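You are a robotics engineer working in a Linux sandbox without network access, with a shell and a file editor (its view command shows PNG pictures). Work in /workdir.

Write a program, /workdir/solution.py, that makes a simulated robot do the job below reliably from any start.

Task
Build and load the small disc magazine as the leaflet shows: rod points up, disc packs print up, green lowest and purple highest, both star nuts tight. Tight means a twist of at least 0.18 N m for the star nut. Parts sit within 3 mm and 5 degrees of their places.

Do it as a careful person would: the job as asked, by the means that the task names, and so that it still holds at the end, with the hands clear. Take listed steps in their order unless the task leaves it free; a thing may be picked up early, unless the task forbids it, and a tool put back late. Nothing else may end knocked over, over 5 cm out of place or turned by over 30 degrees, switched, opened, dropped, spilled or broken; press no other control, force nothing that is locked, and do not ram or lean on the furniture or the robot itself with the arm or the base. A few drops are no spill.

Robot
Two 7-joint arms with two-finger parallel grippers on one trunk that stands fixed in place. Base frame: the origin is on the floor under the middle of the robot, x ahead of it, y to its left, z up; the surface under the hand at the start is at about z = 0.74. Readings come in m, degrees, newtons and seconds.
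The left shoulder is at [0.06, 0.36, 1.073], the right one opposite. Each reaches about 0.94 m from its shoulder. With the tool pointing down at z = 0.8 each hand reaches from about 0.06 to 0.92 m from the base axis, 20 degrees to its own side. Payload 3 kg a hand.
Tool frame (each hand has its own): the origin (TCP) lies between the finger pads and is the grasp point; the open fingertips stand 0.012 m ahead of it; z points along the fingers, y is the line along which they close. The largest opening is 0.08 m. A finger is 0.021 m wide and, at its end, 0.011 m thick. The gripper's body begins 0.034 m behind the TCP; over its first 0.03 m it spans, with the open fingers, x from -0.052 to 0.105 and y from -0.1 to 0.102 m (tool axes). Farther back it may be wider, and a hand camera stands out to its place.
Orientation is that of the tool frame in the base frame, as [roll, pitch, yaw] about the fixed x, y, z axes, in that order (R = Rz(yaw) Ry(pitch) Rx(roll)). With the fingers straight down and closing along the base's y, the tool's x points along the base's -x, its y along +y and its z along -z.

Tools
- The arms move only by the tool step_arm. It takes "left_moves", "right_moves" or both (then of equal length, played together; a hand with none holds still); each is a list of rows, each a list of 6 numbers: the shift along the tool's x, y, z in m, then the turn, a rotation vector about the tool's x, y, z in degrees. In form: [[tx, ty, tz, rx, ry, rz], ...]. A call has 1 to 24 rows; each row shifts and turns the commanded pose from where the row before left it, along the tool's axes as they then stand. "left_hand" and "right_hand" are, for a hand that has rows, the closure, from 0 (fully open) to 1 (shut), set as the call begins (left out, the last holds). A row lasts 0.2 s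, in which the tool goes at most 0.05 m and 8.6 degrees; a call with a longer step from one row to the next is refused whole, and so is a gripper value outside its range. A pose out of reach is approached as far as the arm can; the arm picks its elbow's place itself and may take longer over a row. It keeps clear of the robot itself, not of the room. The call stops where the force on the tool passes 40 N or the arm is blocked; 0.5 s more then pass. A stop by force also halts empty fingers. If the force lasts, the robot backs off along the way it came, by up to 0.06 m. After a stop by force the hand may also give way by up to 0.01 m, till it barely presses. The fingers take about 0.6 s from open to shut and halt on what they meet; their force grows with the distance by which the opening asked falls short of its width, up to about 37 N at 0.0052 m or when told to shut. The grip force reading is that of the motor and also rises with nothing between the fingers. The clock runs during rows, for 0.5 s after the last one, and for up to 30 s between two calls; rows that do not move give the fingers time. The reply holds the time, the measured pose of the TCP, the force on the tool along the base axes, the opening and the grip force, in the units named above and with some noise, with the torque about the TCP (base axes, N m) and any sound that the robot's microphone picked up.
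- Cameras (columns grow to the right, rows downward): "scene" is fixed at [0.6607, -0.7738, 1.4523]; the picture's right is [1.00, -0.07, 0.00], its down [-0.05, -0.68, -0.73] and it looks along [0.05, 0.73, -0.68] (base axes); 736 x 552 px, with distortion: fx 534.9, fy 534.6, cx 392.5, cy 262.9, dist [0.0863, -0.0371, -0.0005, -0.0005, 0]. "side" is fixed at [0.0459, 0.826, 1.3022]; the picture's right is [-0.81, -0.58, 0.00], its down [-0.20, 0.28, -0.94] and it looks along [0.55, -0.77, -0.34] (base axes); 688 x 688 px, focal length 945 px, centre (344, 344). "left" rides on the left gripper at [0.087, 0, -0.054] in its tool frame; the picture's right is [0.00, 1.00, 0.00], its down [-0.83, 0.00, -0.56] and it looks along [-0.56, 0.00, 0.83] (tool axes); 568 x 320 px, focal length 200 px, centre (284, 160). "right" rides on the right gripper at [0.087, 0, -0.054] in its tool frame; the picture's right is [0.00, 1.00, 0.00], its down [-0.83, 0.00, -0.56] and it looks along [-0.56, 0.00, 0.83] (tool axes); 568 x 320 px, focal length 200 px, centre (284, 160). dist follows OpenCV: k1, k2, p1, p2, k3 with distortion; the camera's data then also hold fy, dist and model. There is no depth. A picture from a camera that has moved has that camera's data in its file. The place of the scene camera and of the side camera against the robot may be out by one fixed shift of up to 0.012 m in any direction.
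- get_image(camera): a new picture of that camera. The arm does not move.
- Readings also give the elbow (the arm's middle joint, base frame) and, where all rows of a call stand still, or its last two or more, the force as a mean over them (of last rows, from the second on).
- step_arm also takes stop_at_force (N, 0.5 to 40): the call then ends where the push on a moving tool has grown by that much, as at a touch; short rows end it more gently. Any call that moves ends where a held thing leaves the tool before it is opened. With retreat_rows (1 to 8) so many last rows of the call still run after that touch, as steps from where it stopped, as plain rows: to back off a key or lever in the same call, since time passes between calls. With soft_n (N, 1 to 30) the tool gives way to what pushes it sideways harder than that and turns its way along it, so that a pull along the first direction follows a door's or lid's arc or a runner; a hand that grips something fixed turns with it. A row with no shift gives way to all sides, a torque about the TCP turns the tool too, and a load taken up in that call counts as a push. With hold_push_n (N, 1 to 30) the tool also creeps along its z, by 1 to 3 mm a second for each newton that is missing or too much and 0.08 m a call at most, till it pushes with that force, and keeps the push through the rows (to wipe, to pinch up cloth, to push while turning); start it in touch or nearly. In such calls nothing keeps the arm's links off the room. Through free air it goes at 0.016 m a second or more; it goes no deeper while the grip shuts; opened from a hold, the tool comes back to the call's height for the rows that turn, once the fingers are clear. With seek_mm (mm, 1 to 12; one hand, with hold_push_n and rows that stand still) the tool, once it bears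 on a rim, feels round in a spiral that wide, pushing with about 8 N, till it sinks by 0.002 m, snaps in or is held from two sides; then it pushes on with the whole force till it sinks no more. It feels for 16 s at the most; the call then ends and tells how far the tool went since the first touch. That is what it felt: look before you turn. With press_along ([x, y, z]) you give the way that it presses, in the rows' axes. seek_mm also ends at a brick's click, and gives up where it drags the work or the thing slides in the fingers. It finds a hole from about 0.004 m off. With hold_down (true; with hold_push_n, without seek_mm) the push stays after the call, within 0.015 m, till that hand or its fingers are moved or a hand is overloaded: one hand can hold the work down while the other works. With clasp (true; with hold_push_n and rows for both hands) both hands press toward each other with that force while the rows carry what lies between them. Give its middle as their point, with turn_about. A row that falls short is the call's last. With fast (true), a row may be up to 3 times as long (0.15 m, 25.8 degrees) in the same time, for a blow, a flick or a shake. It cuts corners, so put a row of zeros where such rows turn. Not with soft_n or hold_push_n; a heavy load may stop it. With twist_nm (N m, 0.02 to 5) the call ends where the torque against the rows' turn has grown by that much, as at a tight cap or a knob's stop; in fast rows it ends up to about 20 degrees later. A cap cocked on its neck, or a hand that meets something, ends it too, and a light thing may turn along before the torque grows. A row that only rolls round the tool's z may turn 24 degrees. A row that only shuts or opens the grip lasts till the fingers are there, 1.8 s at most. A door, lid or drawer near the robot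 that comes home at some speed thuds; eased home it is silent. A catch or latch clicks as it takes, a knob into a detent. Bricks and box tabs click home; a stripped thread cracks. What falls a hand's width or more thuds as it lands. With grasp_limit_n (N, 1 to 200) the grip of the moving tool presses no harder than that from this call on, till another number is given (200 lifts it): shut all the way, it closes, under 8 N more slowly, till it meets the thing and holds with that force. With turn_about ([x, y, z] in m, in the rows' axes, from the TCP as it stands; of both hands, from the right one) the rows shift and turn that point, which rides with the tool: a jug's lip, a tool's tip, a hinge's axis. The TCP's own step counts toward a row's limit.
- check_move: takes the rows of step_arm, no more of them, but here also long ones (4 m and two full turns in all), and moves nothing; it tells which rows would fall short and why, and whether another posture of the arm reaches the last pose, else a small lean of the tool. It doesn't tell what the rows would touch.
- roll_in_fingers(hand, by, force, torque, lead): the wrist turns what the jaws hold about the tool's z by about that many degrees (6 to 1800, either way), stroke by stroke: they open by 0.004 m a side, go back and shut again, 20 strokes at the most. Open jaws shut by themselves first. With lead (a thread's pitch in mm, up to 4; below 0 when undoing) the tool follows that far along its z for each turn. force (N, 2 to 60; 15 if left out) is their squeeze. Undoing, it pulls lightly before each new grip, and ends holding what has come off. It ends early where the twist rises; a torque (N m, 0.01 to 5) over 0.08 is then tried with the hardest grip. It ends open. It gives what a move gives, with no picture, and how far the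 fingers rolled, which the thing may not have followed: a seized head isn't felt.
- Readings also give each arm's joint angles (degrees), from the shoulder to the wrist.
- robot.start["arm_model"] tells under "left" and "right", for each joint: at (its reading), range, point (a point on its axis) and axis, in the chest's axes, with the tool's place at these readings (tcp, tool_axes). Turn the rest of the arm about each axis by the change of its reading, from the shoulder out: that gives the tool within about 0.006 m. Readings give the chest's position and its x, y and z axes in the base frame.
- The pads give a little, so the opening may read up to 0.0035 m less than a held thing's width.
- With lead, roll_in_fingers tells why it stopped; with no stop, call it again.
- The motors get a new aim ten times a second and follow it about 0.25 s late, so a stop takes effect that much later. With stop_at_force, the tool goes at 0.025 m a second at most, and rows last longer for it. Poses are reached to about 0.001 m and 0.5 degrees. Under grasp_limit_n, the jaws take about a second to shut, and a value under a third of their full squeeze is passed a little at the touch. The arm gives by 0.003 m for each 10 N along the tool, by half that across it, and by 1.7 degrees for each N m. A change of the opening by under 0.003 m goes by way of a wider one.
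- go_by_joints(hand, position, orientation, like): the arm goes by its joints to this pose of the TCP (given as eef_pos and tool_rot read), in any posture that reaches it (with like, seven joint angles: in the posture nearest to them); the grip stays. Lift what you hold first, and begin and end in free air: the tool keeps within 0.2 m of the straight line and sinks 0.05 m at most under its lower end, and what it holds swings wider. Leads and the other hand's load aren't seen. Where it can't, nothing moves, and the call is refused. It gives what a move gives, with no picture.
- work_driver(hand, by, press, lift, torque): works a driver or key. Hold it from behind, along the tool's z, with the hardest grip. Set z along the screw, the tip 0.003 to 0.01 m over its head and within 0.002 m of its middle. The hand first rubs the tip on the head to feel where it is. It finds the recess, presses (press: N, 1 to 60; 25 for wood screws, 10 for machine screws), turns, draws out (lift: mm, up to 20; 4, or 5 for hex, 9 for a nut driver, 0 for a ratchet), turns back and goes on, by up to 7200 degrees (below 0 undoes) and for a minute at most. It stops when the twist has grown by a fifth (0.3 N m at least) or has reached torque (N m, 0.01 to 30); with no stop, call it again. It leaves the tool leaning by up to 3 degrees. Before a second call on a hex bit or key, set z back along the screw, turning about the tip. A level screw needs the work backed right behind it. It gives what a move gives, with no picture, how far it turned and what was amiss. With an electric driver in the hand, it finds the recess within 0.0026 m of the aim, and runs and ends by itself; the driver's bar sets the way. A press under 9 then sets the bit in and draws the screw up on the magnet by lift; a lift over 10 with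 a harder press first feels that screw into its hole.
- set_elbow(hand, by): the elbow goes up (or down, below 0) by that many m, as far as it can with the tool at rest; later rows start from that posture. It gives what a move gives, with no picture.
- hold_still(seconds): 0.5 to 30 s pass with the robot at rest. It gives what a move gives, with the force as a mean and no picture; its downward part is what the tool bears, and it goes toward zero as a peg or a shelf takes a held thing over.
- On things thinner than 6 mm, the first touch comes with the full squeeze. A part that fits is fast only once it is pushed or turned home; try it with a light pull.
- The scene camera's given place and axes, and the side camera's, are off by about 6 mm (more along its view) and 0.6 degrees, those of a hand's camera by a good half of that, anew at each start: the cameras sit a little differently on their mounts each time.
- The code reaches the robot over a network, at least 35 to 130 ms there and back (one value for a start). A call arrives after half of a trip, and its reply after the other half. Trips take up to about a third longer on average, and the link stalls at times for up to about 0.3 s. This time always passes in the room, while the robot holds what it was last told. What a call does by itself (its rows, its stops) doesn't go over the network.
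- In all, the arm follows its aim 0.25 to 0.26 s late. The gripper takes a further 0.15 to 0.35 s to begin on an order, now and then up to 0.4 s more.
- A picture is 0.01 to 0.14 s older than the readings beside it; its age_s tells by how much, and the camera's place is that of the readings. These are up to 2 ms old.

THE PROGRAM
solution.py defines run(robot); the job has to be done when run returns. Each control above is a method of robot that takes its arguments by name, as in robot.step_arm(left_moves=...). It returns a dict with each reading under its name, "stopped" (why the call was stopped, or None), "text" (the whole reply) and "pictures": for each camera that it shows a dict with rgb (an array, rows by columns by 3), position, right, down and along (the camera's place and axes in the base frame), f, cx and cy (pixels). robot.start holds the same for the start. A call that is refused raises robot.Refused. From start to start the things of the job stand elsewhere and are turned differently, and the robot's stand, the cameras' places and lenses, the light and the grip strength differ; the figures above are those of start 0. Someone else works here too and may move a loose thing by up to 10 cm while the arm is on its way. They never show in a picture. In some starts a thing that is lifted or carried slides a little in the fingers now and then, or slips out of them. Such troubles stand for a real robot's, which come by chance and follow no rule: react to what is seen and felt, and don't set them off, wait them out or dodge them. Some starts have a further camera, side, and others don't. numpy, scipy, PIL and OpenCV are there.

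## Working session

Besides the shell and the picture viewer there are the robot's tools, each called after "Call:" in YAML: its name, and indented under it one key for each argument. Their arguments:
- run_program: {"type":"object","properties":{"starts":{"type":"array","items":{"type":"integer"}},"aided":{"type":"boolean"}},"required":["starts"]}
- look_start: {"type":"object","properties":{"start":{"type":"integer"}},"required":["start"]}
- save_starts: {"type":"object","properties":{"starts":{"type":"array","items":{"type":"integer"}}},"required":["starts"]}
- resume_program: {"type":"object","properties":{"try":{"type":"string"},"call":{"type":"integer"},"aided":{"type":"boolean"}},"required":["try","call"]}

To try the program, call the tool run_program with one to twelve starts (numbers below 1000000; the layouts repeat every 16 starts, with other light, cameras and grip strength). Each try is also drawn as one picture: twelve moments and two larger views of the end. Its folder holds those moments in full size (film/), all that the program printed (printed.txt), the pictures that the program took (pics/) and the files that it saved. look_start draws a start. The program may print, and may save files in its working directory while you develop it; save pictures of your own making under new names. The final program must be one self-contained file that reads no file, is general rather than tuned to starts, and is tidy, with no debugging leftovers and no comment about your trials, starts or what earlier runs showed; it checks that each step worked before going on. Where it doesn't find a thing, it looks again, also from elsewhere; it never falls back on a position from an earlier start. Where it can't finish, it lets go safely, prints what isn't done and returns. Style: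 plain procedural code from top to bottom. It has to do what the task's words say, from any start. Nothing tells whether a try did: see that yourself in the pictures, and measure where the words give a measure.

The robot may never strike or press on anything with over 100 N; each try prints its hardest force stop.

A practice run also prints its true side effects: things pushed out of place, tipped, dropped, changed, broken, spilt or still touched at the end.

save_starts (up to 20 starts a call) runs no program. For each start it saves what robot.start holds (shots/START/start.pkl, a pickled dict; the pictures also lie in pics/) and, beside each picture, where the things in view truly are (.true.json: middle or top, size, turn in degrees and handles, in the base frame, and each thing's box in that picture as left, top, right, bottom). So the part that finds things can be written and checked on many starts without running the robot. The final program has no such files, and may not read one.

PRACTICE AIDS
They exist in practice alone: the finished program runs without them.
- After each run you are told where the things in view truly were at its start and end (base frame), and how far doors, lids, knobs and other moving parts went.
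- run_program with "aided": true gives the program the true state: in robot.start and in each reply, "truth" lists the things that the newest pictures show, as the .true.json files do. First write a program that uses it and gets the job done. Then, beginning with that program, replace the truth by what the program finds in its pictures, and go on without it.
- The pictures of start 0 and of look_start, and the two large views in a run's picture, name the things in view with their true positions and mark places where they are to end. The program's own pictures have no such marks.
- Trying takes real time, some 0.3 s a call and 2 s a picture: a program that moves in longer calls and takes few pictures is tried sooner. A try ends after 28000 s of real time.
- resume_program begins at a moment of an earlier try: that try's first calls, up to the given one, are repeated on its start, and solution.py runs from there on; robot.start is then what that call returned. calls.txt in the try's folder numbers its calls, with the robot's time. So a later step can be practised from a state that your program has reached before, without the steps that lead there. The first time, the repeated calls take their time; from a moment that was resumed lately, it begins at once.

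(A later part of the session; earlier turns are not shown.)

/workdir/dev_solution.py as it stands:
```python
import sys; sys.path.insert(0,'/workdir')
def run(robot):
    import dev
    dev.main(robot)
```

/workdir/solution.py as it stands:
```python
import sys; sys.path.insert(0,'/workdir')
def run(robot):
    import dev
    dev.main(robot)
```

Call:
run_program:
  starts: [140,143,144,145,150,152,153,154,155,156,157,158]
  aided: true

```text
start 140: the program ran to its end; ended at 1609 s after 695 calls; force stops 0; side effects: none; picture: runs/028_start140/film.png
truly, at the start (base frame, m): lift cylinder middle [0.65, 0.045, 0.764], turned -61.0 degrees; lift plate middle [0.833, 0.183, 0.747], turned 163.0 degrees; guide rod middle [0.72, 0.23, 0.801], turned -91.0 degrees; guide rod middle [0.719, 0.184, 0.801], turned -91.0 degrees; guide rod middle [0.718, 0.138, 0.801], turned -91.0 degrees; guide rod middle [0.717, 0.092, 0.801], turned -91.0 degrees; fine disc pack middle [0.607, -0.192, 0.747], turned 1.0 degrees; medium disc pack middle [0.588, 0.12, 0.747], turned 38.0 degrees; coarse disc pack middle [0.726, -0.166, 0.747], turned 168.0 degrees; ring plate middle [0.728, -0.243, 0.745], turned -179.0 degrees; star nut middle [0.706, -0.368, 0.749], turned -19.0 degrees; star nut middle [0.85, -0.228, 0.749], turned -121.0 degrees; rod block middle [0.718, 0.161, 0.754], turned -91.0 degrees
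truly, at the end (base frame, m): lift cylinder middle [0.73, -0.03, 0.772], turned 35.0 degrees; lift plate middle [0.73, -0.03, 0.792], turned 99.0 degrees; guide rod middle [0.748, -0.004, 0.801], turned 106.0 degrees; guide rod middle [0.712, -0.004, 0.801], turned -161.0 degrees; guide rod middle [0.712, -0.056, 0.801], turned -157.0 degrees; guide rod middle [0.748, -0.055, 0.801], turned -103.0 degrees; fine disc pack middle [0.607, -0.196, 0.747], turned 1.0 degrees; medium disc pack middle [0.588, 0.12, 0.747], turned 38.0 degrees; coarse disc pack middle [0.726, -0.166, 0.747], turned 168.0 degrees; ring plate middle [0.728, -0.243, 0.745], turned -179.0 degrees; star nut middle [0.706, -0.368, 0.749], turned -19.0 degrees; star nut middle [0.85, -0.228, 0.749], turned -121.0 degrees; rod block middle [0.718, 0.161, 0.754], turned -91.0 degrees; leaflet middle [1.091, -0.139, 0.873], turned -92.0 degrees
The rod 4 slipped out of the fingers.
The rod 4 slipped out of the fingers.
The left arm was stopped: stopped in row 2 (left hand): the held thing left the tool; the commanded pose is now the measured one
The rod 4 slipped out of the fingers.
The rod 4 is not seen where it should be.
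The rod 1 slipped out of the fingers.
The fingers did not get hold of the rod 1.
The rod 3 slipped out of the fingers.
The rod 2 slipped out of the fingers.
The rod 2 slipped out of the fingers.
The rod 2 slipped out of the fingers.

start 143: the program ran to its end; ended at 868 s after 407 calls; force stops 0; side effects: none; picture: runs/028_start143/film.png
truly, at the start (base frame, m): lift cylinder middle [0.942, 0.304, 0.764], turned 125.0 degrees; lift plate middle [0.589, 0.289, 0.747], turned -140.0 degrees; guide rod middle [0.805, 0.376, 0.801], turned -92.0 degrees; guide rod middle [0.803, 0.33, 0.801], turned -92.0 degrees; guide rod middle [0.801, 0.284, 0.801], turned -92.0 degrees; guide rod middle [0.8, 0.238, 0.801], turned -92.0 degrees; fine disc pack middle [0.586, -0.24, 0.747], turned 61.0 degrees; medium disc pack middle [0.932, -0.226, 0.747], turned 172.0 degrees; coarse disc pack middle [0.745, -0.353, 0.747], turned 94.0 degrees; ring plate middle [0.772, -0.159, 0.745], turned -67.0 degrees; star nut middle [0.809, 0.025, 0.749], turned -65.0 degrees; star nut middle [0.606, -0.006, 0.749], turned 163.0 degrees
truly, at the end (base frame, m): lift cylinder middle [0.73, 0.07, 0.772], turned 172.0 degrees; lift plate middle [0.73, 0.07, 0.792], turned -150.0 degrees; guide rod middle [0.712, 0.095, 0.801], turned 174.0 degrees; guide rod middle [0.748, 0.095, 0.801], turned -58.0 degrees; guide rod middle [0.748, 0.044, 0.801], turned -128.0 degrees; guide rod middle [0.712, 0.044, 0.801], turned 60.0 degrees; fine disc pack middle [0.586, -0.24, 0.747], turned 61.0 degrees; medium disc pack middle [0.932, -0.226, 0.747], turned 172.0 degrees; coarse disc pack middle [0.745, -0.353, 0.747], turned 94.0 degrees; ring plate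 middle [0.772, -0.159, 0.745], turned -67.0 degrees; star nut middle [0.809, 0.025, 0.749], turned -65.0 degrees; star nut middle [0.606, -0.006, 0.749], turned 163.0 degrees; rod block middle [0.802, 0.307, 0.754], turned -92.0 degrees; leaflet middle [1.097, 0.181, 0.873], turned -85.0 degrees
The rod 3 slipped out of the fingers.
The rod 2 slipped out of the fingers.
The rod 1 slipped out of the fingers.

start 144: the program ran to its end; ended at 994 s after 449 calls; force stops 0; side effects: loader rod3 on the floor; picture: runs/028_start144/film.png
truly, at the start (base frame, m): lift cylinder middle [0.653, 0.13, 0.764], turned 120.0 degrees; lift plate middle [0.643, 0.06, 0.747], turned -76.0 degrees; guide rod middle [0.795, 0.247, 0.801], turned -53.0 degrees; guide rod middle [0.822, 0.21, 0.801], turned -53.0 degrees; guide rod middle [0.85, 0.174, 0.801], turned -53.0 degrees; guide rod middle [0.878, 0.137, 0.801], turned -53.0 degrees; fine disc pack middle [0.66, -0.191, 0.747], turned -25.0 degrees; medium disc pack middle [0.787, -0.256, 0.747], turned -148.0 degrees; coarse disc pack middle [0.693, -0.297, 0.747], turned -18.0 degrees; ring plate middle [0.757, -0.409, 0.745], turned 160.0 degrees; star nut middle [0.747, -0.152, 0.749], turned -12.0 degrees; star nut middle [0.867, -0.063, 0.749], turned -118.0 degrees; rod block middle [0.836, 0.192, 0.754], turned -53.0 degrees
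truly, at the end (base frame, m): lift cylinder middle [0.73, -0.03, 0.772], turned 121.0 degrees; lift plate middle [0.73, -0.03, 0.792], turned -78.0 degrees; guide rod middle [0.748, -0.005, 0.801], turned 52.0 degrees; guide rod middle [0.748, -0.055, 0.801], turned -122.0 degrees; guide rod middle [0.712, -0.005, 0.801], turned -57.0 degrees; guide rod middle [-1.111, 0.529, 0.005], turned 166.0 degrees; fine disc pack middle [0.66, -0.191, 0.747], turned -25.0 degrees; medium disc pack middle [0.787, -0.256, 0.747], turned -148.0 degrees; coarse disc pack middle [0.693, -0.297, 0.747], turned -18.0 degrees; ring plate middle [0.757, -0.409, 0.745], turned 160.0 degrees; star nut middle [0.747, -0.152, 0.749], turned -12.0 degrees; star nut middle [0.867, -0.063, 0.749], turned -118.0 degrees; rod block middle [0.836, 0.192, 0.754], turned -53.0 degrees
The plate slipped out of the fingers.
The rod 4 slipped out of the fingers.
The rod 3 slipped out of the fingers.
The rod 2 slipped out of the fingers.
The rod 1 slipped out of the fingers.
LOST The rod 1 is not found.

start 145: the program ran to its end; ended at 792 s after 403 calls; force stops 0; side effects: none; picture: runs/028_start145/film.png
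truly, at the start (base frame, m): lift cylinder middle [0.836, 0.159, 0.764], turned 126.0 degrees; lift plate middle [0.899, 0.305, 0.747], turned -134.0 degrees; guide rod middle [0.784, 0.485, 0.801], turned -88.0 degrees; guide rod middle [0.786, 0.439, 0.801], turned -88.0 degrees; guide rod middle [0.788, 0.393, 0.801], turned -88.0 degrees; guide rod middle [0.79, 0.347, 0.801], turned -88.0 degrees; fine disc pack middle [0.68, -0.105, 0.747], turned -168.0 degrees; medium disc pack middle [0.615, 0.209, 0.747], turned 50.0 degrees; coarse disc pack middle [0.665, 0.026, 0.747], turned -57.0 degrees; ring plate middle [0.819, -0.057, 0.745], turned 86.0 degrees; star nut middle [0.893, 0.152, 0.749], turned 23.0 degrees; star nut middle [0.661, 0.121, 0.749], turned 128.0 degrees
truly, at the end (base frame, m): lift cylinder middle [0.73, 0.17, 0.772], turned 48.0 degrees; lift plate middle [0.73, 0.17, 0.792], turned 116.0 degrees; guide rod middle [0.712, 0.144, 0.801], turned 18.0 degrees; guide rod middle [0.748, 0.144, 0.801], turned -55.0 degrees; guide rod middle [0.748, 0.195, 0.801], turned -108.0 degrees; guide rod middle [0.712, 0.195, 0.801], turned -175.0 degrees; fine disc pack middle [0.68, -0.105, 0.747], turned -168.0 degrees; medium disc pack middle [0.615, 0.209, 0.747], turned 50.0 degrees; coarse disc pack middle [0.665, 0.026, 0.747], turned -57.0 degrees; ring plate middle [0.819, -0.057, 0.745], turned 86.0 degrees; star nut middle [0.893, 0.152, 0.749], turned 23.0 degrees; star nut middle [0.661, 0.121, 0.749], turned 128.0 degrees; rod block middle [0.787, 0.416, 0.754], turned -88.0 degrees; leaflet middle [1.076, 0.144, 0.873], turned -82.0 degrees
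The rod 2 slipped out of the fingers.
The rod 3 slipped out of the fingers.
The rod 1 slipped out of the fingers.
The rod 4 slipped out of the fingers.

start 150: the program ran to its end; ended at 1365 s after 581 calls; force stops 0; side effects: none; picture: runs/028_start150/film.png
truly, at the start (base frame, m): lift cylinder middle [0.764, 0.231, 0.764], turned 173.0 degrees; lift plate middle [0.717, 0.138, 0.747], turned 137.0 degrees; guide rod middle [0.855, 0.226, 0.801], turned -97.0 degrees; guide rod middle [0.85, 0.18, 0.801], turned -97.0 degrees; guide rod middle [0.845, 0.135, 0.801], turned -97.0 degrees; guide rod middle [0.84, 0.089, 0.801], turned -97.0 degrees; fine disc pack middle [0.738, -0.33, 0.747], turned 120.0 degrees; medium disc pack middle [0.664, -0.306, 0.747], turned -90.0 degrees; coarse disc pack middle [0.722, -0.422, 0.747], turned 60.0 degrees; ring plate middle [0.654, -0.138, 0.745], turned -64.0 degrees; star nut middle [0.811, -0.142, 0.749], turned -73.0 degrees; star nut middle [0.752, -0.166, 0.749], turned 88.0 degrees
truly, at the end (base frame, m): lift cylinder middle [0.73, -0.03, 0.772], turned -16.0 degrees; lift plate middle [0.73, -0.03, 0.792], turned 136.0 degrees; guide rod middle [0.748, -0.005, 0.801], turned -129.0 degrees; guide rod middle [0.748, -0.056, 0.801], turned -50.0 degrees; guide rod middle [0.712, -0.005, 0.801], turned 140.0 degrees; guide rod middle [0.712, -0.056, 0.801], turned -115.0 degrees; fine disc pack middle [0.73, -0.03, 0.806], turned 149.0 degrees; medium disc pack middle [0.73, -0.03, 0.821], turned -78.0 degrees; coarse disc pack middle [0.729, -0.03, 0.836], turned 100.0 degrees; ring plate middle [0.73, -0.03, 0.85], turned -91.0 degrees; star nut middle [0.73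, 0.022, 0.864], turned -132.0 degrees; star nut middle [0.73, -0.082, 0.864], turned 53.0 degrees
The cylinder slipped out of the fingers.
The plate slipped out of the fingers.
The red slipped out of the fingers.
The magazine is built and loaded.

start 152: the program ran to its end; ended at 1187 s after 571 calls; force stops 0; side effects: none; picture: runs/028_start152/film.png
truly, at the start (base frame, m): lift cylinder middle [0.641, 0.148, 0.764], turned -149.0 degrees; lift plate middle [0.594, 0.229, 0.747], turned 129.0 degrees; guide rod middle [0.809, 0.264, 0.801], turned -59.0 degrees; guide rod middle [0.832, 0.225, 0.801], turned -59.0 degrees; guide rod middle [0.856, 0.185, 0.801], turned -59.0 degrees; guide rod middle [0.879, 0.146, 0.801], turned -59.0 degrees; fine disc pack middle [0.655, -0.04, 0.747], turned 138.0 degrees; medium disc pack middle [0.697, -0.312, 0.747], turned -30.0 degrees; coarse disc pack middle [0.887, -0.413, 0.747], turned 2.0 degrees; ring plate middle [0.83, -0.155, 0.745], turned 30.0 degrees; star nut middle [0.685, -0.136, 0.749], turned 36.0 degrees; star nut middle [0.852, 0.063, 0.749], turned -138.0 degrees; rod block middle [0.844, 0.205, 0.754], turned -59.0 degrees
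truly, at the end (base frame, m): lift cylinder middle [0.73, -0.03, 0.772], turned 168.0 degrees; lift plate middle [0.73, -0.03, 0.792], turned 123.0 degrees; guide rod middle [0.748, -0.005, 0.801], turned 0.0 degrees; guide rod middle [0.748, -0.056, 0.801], turned 35.0 degrees; guide rod middle [0.712, -0.005, 0.801], turned -31.0 degrees; guide rod middle [0.712, -0.056, 0.801], turned 145.0 degrees; fine disc pack middle [0.655, -0.04, 0.747], turned 138.0 degrees; medium disc pack middle [0.697, -0.312, 0.747], turned -30.0 degrees; coarse disc pack middle [0.887, -0.413, 0.747], turned 2.0 degrees; ring plate middle [0.83, -0.155, 0.745], turned 30.0 degrees; star nut middle [0.639, -0.19, 0.749], turned -34.0 degrees; star nut middle [0.852, 0.063, 0.749], turned -138.0 degrees; rod block middle [0.844, 0.205, 0.754], turned -59.0 degrees; leaflet middle [1.034, -0.154, 0.873], turned -86.0 degrees
The cylinder is not seen where it should be.
The rod 4 slipped out of the fingers.
The rod 4 slipped out of the fingers.
The left arm was stopped: stopped in row 2 (left hand): the held thing left the tool; the commanded pose is now the measured one
The rod 3 slipped out of the fingers.
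The rod 2 slipped out of the fingers.
The rod 1 slipped out of the fingers.
The fingers met something on their way to the rod 1.
The fingers met something on their way to the rod 1.
The fingers met something on their way to the rod 1.

start 153: the program ran to its end; ended at 883 s after 423 calls; force stops 0; side effects: none; picture: runs/028_start153/film.png
truly, at the start (base frame, m): lift cylinder middle [0.693, 0.234, 0.764], turned 72.0 degrees; lift plate middle [0.594, -0.037, 0.747], turned 134.0 degrees; guide rod middle [0.763, 0.144, 0.801], turned -108.0 degrees; guide rod middle [0.749, 0.1, 0.801], turned -108.0 degrees; guide rod middle [0.735, 0.056, 0.801], turned -108.0 degrees; guide rod middle [0.721, 0.012, 0.801], turned -108.0 degrees; fine disc pack middle [0.675, -0.268, 0.747], turned -133.0 degrees; medium disc pack middle [0.8, -0.396, 0.747], turned -76.0 degrees; coarse disc pack middle [0.739, -0.529, 0.747], turned 22.0 degrees; ring plate middle [0.858, -0.166, 0.745], turned 118.0 degrees; star nut middle [0.891, -0.415, 0.749], turned 178.0 degrees; star nut middle [0.589, -0.543, 0.749], turned -34.0 degrees; rod block middle [0.742, 0.078, 0.754], turned -108.0 degrees
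truly, at the end (base frame, m): lift cylinder middle [0.73, -0.13, 0.772], turned 89.0 degrees; lift plate middle [0.73, -0.13, 0.792], turned 123.0 degrees; guide rod middle [0.712, -0.156, 0.801], turned 51.0 degrees; guide rod middle [0.712, -0.105, 0.801], turned -169.0 degrees; guide rod middle [0.748, -0.156, 0.801], turned -105.0 degrees; guide rod middle [0.748, -0.105, 0.801], turned -91.0 degrees; fine disc pack middle [0.675, -0.268, 0.747], turned -133.0 degrees; medium disc pack middle [0.8, -0.396, 0.747], turned -76.0 degrees; coarse disc pack middle [0.739, -0.529, 0.747], turned 22.0 degrees; ring plate middle [0.858, -0.166, 0.745], turned 118.0 degrees; star nut middle [0.891, -0.415, 0.749], turned 178.0 degrees; star nut middle [0.589, -0.543, 0.749], turned -34.0 degrees; rod block middle [0.742, 0.078, 0.754], turned -108.0 degrees; leaflet middle [1.097, -0.126, 0.873], turned -90.0 degrees; vane block middle [0.635, 0.84, 0.75], turned -90.0 degrees
The rod 1 slipped out of the fingers.
The rod 2 slipped out of the fingers.
The rod 3 slipped out of the fingers.
The rod 4 slipped out of the fingers.

start 154: the program ran to its end; ended at 1076 s after 508 calls; force stops 0; side effects: none; picture: runs/028_start154/film.png
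truly, at the start (base frame, m): lift cylinder middle [0.865, 0.229, 0.764], turned -98.0 degrees; lift plate middle [0.663, 0.319, 0.747], turned 59.0 degrees; guide rod middle [0.799, 0.311, 0.801], turned -91.0 degrees; guide rod middle [0.799, 0.265, 0.801], turned -91.0 degrees; guide rod middle [0.798, 0.219, 0.801], turned -91.0 degrees; guide rod middle [0.797, 0.173, 0.801], turned -91.0 degrees; fine disc pack middle [0.773, -0.236, 0.747], turned -36.0 degrees; medium disc pack middle [0.603, 0.1, 0.747], turned 126.0 degrees; coarse disc pack middle [0.598, -0.433, 0.747], turned 131.0 degrees; ring plate middle [0.662, -0.137, 0.745], turned 97.0 degrees; star nut middle [0.633, -0.025, 0.749], turned -115.0 degrees; star nut middle [0.848, -0.241, 0.749], turned -56.0 degrees; vane block middle [0.635, 0.99, 0.75], turned -90.0 degrees; end plate middle [0.735, 1.03, 0.748], turned -87.0 degrees
truly, at the end (base frame, m): lift cylinder middle [0.73, 0.02, 0.772], turned -31.0 degrees; lift plate middle [0.73, 0.02, 0.792], turned -5.0 degrees; guide rod middle [0.712, 0.045, 0.801], turned 171.0 degrees; guide rod middle [0.748, -0.006, 0.801], turned -131.0 degrees; guide rod middle [0.748, 0.045, 0.801], turned 126.0 degrees; guide rod middle [0.712, -0.006, 0.801], turned -85.0 degrees; fine disc pack middle [0.773, -0.236, 0.747], turned -36.0 degrees; medium disc pack middle [0.603, 0.1, 0.747], turned 126.0 degrees; coarse disc pack middle [0.598, -0.433, 0.747], turned 131.0 degrees; ring plate middle [0.662, -0.137, 0.745], turned 97.0 degrees; star nut middle [0.633, -0.025, 0.749], turned -115.0 degrees; star nut middle [0.848, -0.241, 0.749], turned -56.0 degrees; rod block middle [0.798, 0.242, 0.754], turned -91.0 degrees; leaflet middle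 [1.079, -0.008, 0.873], turned -95.0 degrees; worn disc middle [0.72, -0.8, 0.754], turned -50.0 degrees
The cylinder slipped out of the fingers.
The left arm was stopped: stopped in row 2 (left hand): the held thing left the tool; the commanded pose is now the measured one
The rod 2 slipped out of the fingers.
The rod 1 slipped out of the fingers.
The rod 2 slipped out of the fingers.
The rod 4 slipped out of the fingers.

start 155: the program ran to its end; ended at 1512 s after 643 calls; force stops 0; side effects: none; picture: runs/028_start155/film.png
truly, at the start (base frame, m): lift cylinder middle [0.638, 0.148, 0.764], turned 107.0 degrees; lift plate middle [0.599, 0.285, 0.747], turned -155.0 degrees; guide rod middle [0.827, 0.272, 0.801], turned -120.0 degrees; guide rod middle [0.804, 0.232, 0.801], turned -120.0 degrees; guide rod middle [0.781, 0.192, 0.801], turned -120.0 degrees; guide rod middle [0.758, 0.152, 0.801], turned -120.0 degrees; fine disc pack middle [0.862, -0.334, 0.747], turned -34.0 degrees; medium disc pack middle [0.753, -0.118, 0.747], turned 8.0 degrees; coarse disc pack middle [0.598, -0.009, 0.747], turned -39.0 degrees; ring plate middle [0.886, -0.111, 0.745], turned 61.0 degrees; star nut middle [0.807, 0.06, 0.749], turned -164.0 degrees; star nut middle [0.88, 0.062, 0.749], turned -149.0 degrees; rod block middle [0.793, 0.212, 0.754], turned -120.0 degrees
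truly, at the end (base frame, m): lift cylinder middle [0.73, 0.019, 0.772], turned -28.0 degrees; lift plate middle [0.73, 0.019, 0.792], turned 144.0 degrees; guide rod middle [0.748, -0.006, 0.801], turned -161.0 degrees; guide rod middle [0.748, 0.045, 0.801], turned -135.0 degrees; guide rod middle [0.712, -0.006, 0.801], turned -105.0 degrees; guide rod middle [0.712, 0.045, 0.801], turned 165.0 degrees; fine disc pack middle [0.73, 0.021, 0.806], turned 36.0 degrees; medium disc pack middle [0.73, 0.02, 0.821], turned 20.0 degrees; coarse disc pack middle [0.73, 0.02, 0.836], turned -23.0 degrees; ring plate middle [0.73, 0.02, 0.85], turned 90.0 degrees; star nut middle [0.73, 0.072, 0.864], turned -62.0 degrees; star nut middle [0.73, -0.032, 0.864], turned -51.0 degrees; worn disc middle [0.72, -0.8, 0.754], turned -50.0 degrees
The cylinder slipped out of the fingers.
The red slipped out of the fingers.
The nut 1 is not seen where it should be.
The magazine is built and loaded.

start 156: the program ran to its end; ended at 1128 s after 490 calls; force stops 0; side effects: none; picture: runs/028_start156/film.png
truly, at the start (base frame, m): lift cylinder middle [0.65, 0.045, 0.764], turned -61.0 degrees; lift plate middle [0.833, 0.183, 0.747], turned 163.0 degrees; guide rod middle [0.72, 0.23, 0.801], turned -91.0 degrees; guide rod middle [0.719, 0.184, 0.801], turned -91.0 degrees; guide rod middle [0.718, 0.138, 0.801], turned -91.0 degrees; guide rod middle [0.717, 0.092, 0.801], turned -91.0 degrees; fine disc pack middle [0.607, -0.192, 0.747], turned 1.0 degrees; medium disc pack middle [0.588, 0.12, 0.747], turned 38.0 degrees; coarse disc pack middle [0.726, -0.166, 0.747], turned 168.0 degrees; ring plate middle [0.728, -0.243, 0.745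], turned -179.0 degrees; star nut middle [0.706, -0.368, 0.749], turned -19.0 degrees; star nut middle [0.85, -0.228, 0.749], turned -121.0 degrees; rod block middle [0.718, 0.161, 0.754], turned -91.0 degrees
truly, at the end (base frame, m): lift cylinder middle [0.73, -0.03, 0.772], turned -172.0 degrees; lift plate middle [0.73, -0.03, 0.792], turned 108.0 degrees; guide rod middle [0.748, -0.004, 0.801], turned -109.0 degrees; guide rod middle [0.712, -0.004, 0.801], turned -165.0 degrees; guide rod middle [0.712, -0.055, 0.801], turned -75.0 degrees; guide rod middle [0.748, -0.055, 0.801], turned -65.0 degrees; fine disc pack middle [0.73, -0.029, 0.806], turned 21.0 degrees; medium disc pack middle [0.73, -0.03, 0.821], turned 27.0 degrees; coarse disc pack middle [0.73, -0.03, 0.836], turned -173.0 degrees; ring plate middle [0.73, -0.029, 0.85], turned -90.0 degrees; star nut middle [0.73, -0.082, 0.864], turned -17.0 degrees; star nut middle [0.73, 0.022, 0.864], turned -93.0 degrees
The cylinder slipped out of the fingers.
The magazine is built and loaded.

start 157: the program ran to its end; ended at 1174 s after 504 calls; force stops 0; side effects: none; picture: runs/028_start157/film.png
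truly, at the start (base frame, m): lift cylinder middle [0.776, -0.183, 0.764], turned -20.0 degrees; lift plate middle [0.565, 0.045, 0.747], turned 103.0 degrees; guide rod middle [0.865, 0.274, 0.801], turned -121.0 degrees; guide rod middle [0.841, 0.235, 0.801], turned -121.0 degrees; guide rod middle [0.817, 0.195, 0.801], turned -121.0 degrees; guide rod middle [0.793, 0.156, 0.801], turned -121.0 degrees; fine disc pack middle [0.913, -0.154, 0.747], turned -57.0 degrees; medium disc pack middle [0.667, 0.098, 0.747], turned 18.0 degrees; coarse disc pack middle [0.686, -0.434, 0.747], turned -174.0 degrees; ring plate middle [0.644, -0.151, 0.745], turned -84.0 degrees; star nut middle [0.874, 0.038, 0.749], turned 24.0 degrees; star nut middle [0.815, -0.315, 0.749], turned -172.0 degrees; rod block middle [0.829, 0.215, 0.754], turned -121.0 degrees
truly, at the end (base frame, m): lift cylinder middle [0.73, -0.03, 0.772], turned 46.0 degrees; lift plate middle [0.729, -0.03, 0.792], turned 82.0 degrees; guide rod middle [0.712, -0.056, 0.801], turned -145.0 degrees; guide rod middle [0.712, -0.005, 0.801], turned 155.0 degrees; guide rod middle [0.748, -0.056, 0.801], turned -175.0 degrees; guide rod middle [0.748, -0.005, 0.801], turned -135.0 degrees; fine disc pack middle [0.73, -0.03, 0.806], turned -162.0 degrees; medium disc pack middle [0.731, -0.031, 0.821], turned 8.0 degrees; coarse disc pack middle [0.73, -0.03, 0.836], turned -134.0 degrees; ring plate middle [0.731, -0.03, 0.85], turned -90.0 degrees; star nut middle [0.73, 0.022, 0.864], turned 134.0 degrees; star nut middle [0.73, -0.082, 0.864], turned -175.0 degrees
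The cylinder slipped out of the fingers.
The magazine is built and loaded.

start 158: the program ran to its end; ended at 1334 s after 538 calls; force stops 0; side effects: none; picture: runs/028_start158/film.png
truly, at the start (base frame, m): lift cylinder middle [0.596, 0.069, 0.764], turned 6.0 degrees; lift plate middle [0.585, 0.133, 0.747], turned 172.0 degrees; guide rod middle [0.808, 0.332, 0.801], turned -77.0 degrees; guide rod middle [0.819, 0.287, 0.801], turned -77.0 degrees; guide rod middle [0.829, 0.242, 0.801], turned -77.0 degrees; guide rod middle [0.84, 0.197, 0.801], turned -77.0 degrees; fine disc pack middle [0.608, -0.149, 0.747], turned 88.0 degrees; medium disc pack middle [0.813, 0.032, 0.747], turned -176.0 degrees; coarse disc pack middle [0.622, 0.006, 0.747], turned -89.0 degrees; ring plate middle [0.748, -0.217, 0.745], turned 10.0 degrees; star nut middle [0.624, -0.254, 0.749], turned -120.0 degrees; star nut middle [0.818, -0.099, 0.749], turned -42.0 degrees; rod block middle [0.824, 0.265, 0.754], turned -77.0 degrees
truly, at the end (base frame, m): lift cylinder middle [0.73, 0.02, 0.772], turned -8.0 degrees; lift plate middle [0.729, 0.019, 0.792], turned 127.0 degrees; guide rod middle [0.748, 0.045, 0.801], turned -99.0 degrees; guide rod middle [0.748, -0.006, 0.801], turned -126.0 degrees; guide rod middle [0.712, 0.045, 0.801], turned -161.0 degrees; guide rod middle [0.712, -0.006, 0.801], turned -110.0 degrees; fine disc pack middle [0.73, 0.02, 0.806], turned 104.0 degrees; medium disc pack middle [0.729, 0.02, 0.821], turned -76.0 degrees; coarse disc pack middle [0.73, 0.02, 0.836], turned -38.0 degrees; ring plate middle [0.73, 0.019, 0.85], turned 90.0 degrees; star nut middle [0.73, -0.032, 0.864], turned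 -126.0 degrees; star nut middle [0.73, 0.072, 0.864], turned 16.0 degrees; worn disc middle [0.72, -0.8, 0.754], turned -50.0 degrees
The cylinder slipped out of the fingers.
The right arm was stopped: stopped in row 3 (right hand): the held thing left the tool; the commanded pose is now the measured one
The cylinder is not seen where it should be.
The rod 3 slipped out of the fingers.
The green slipped out of the fingers.
The magazine is built and loaded.
```

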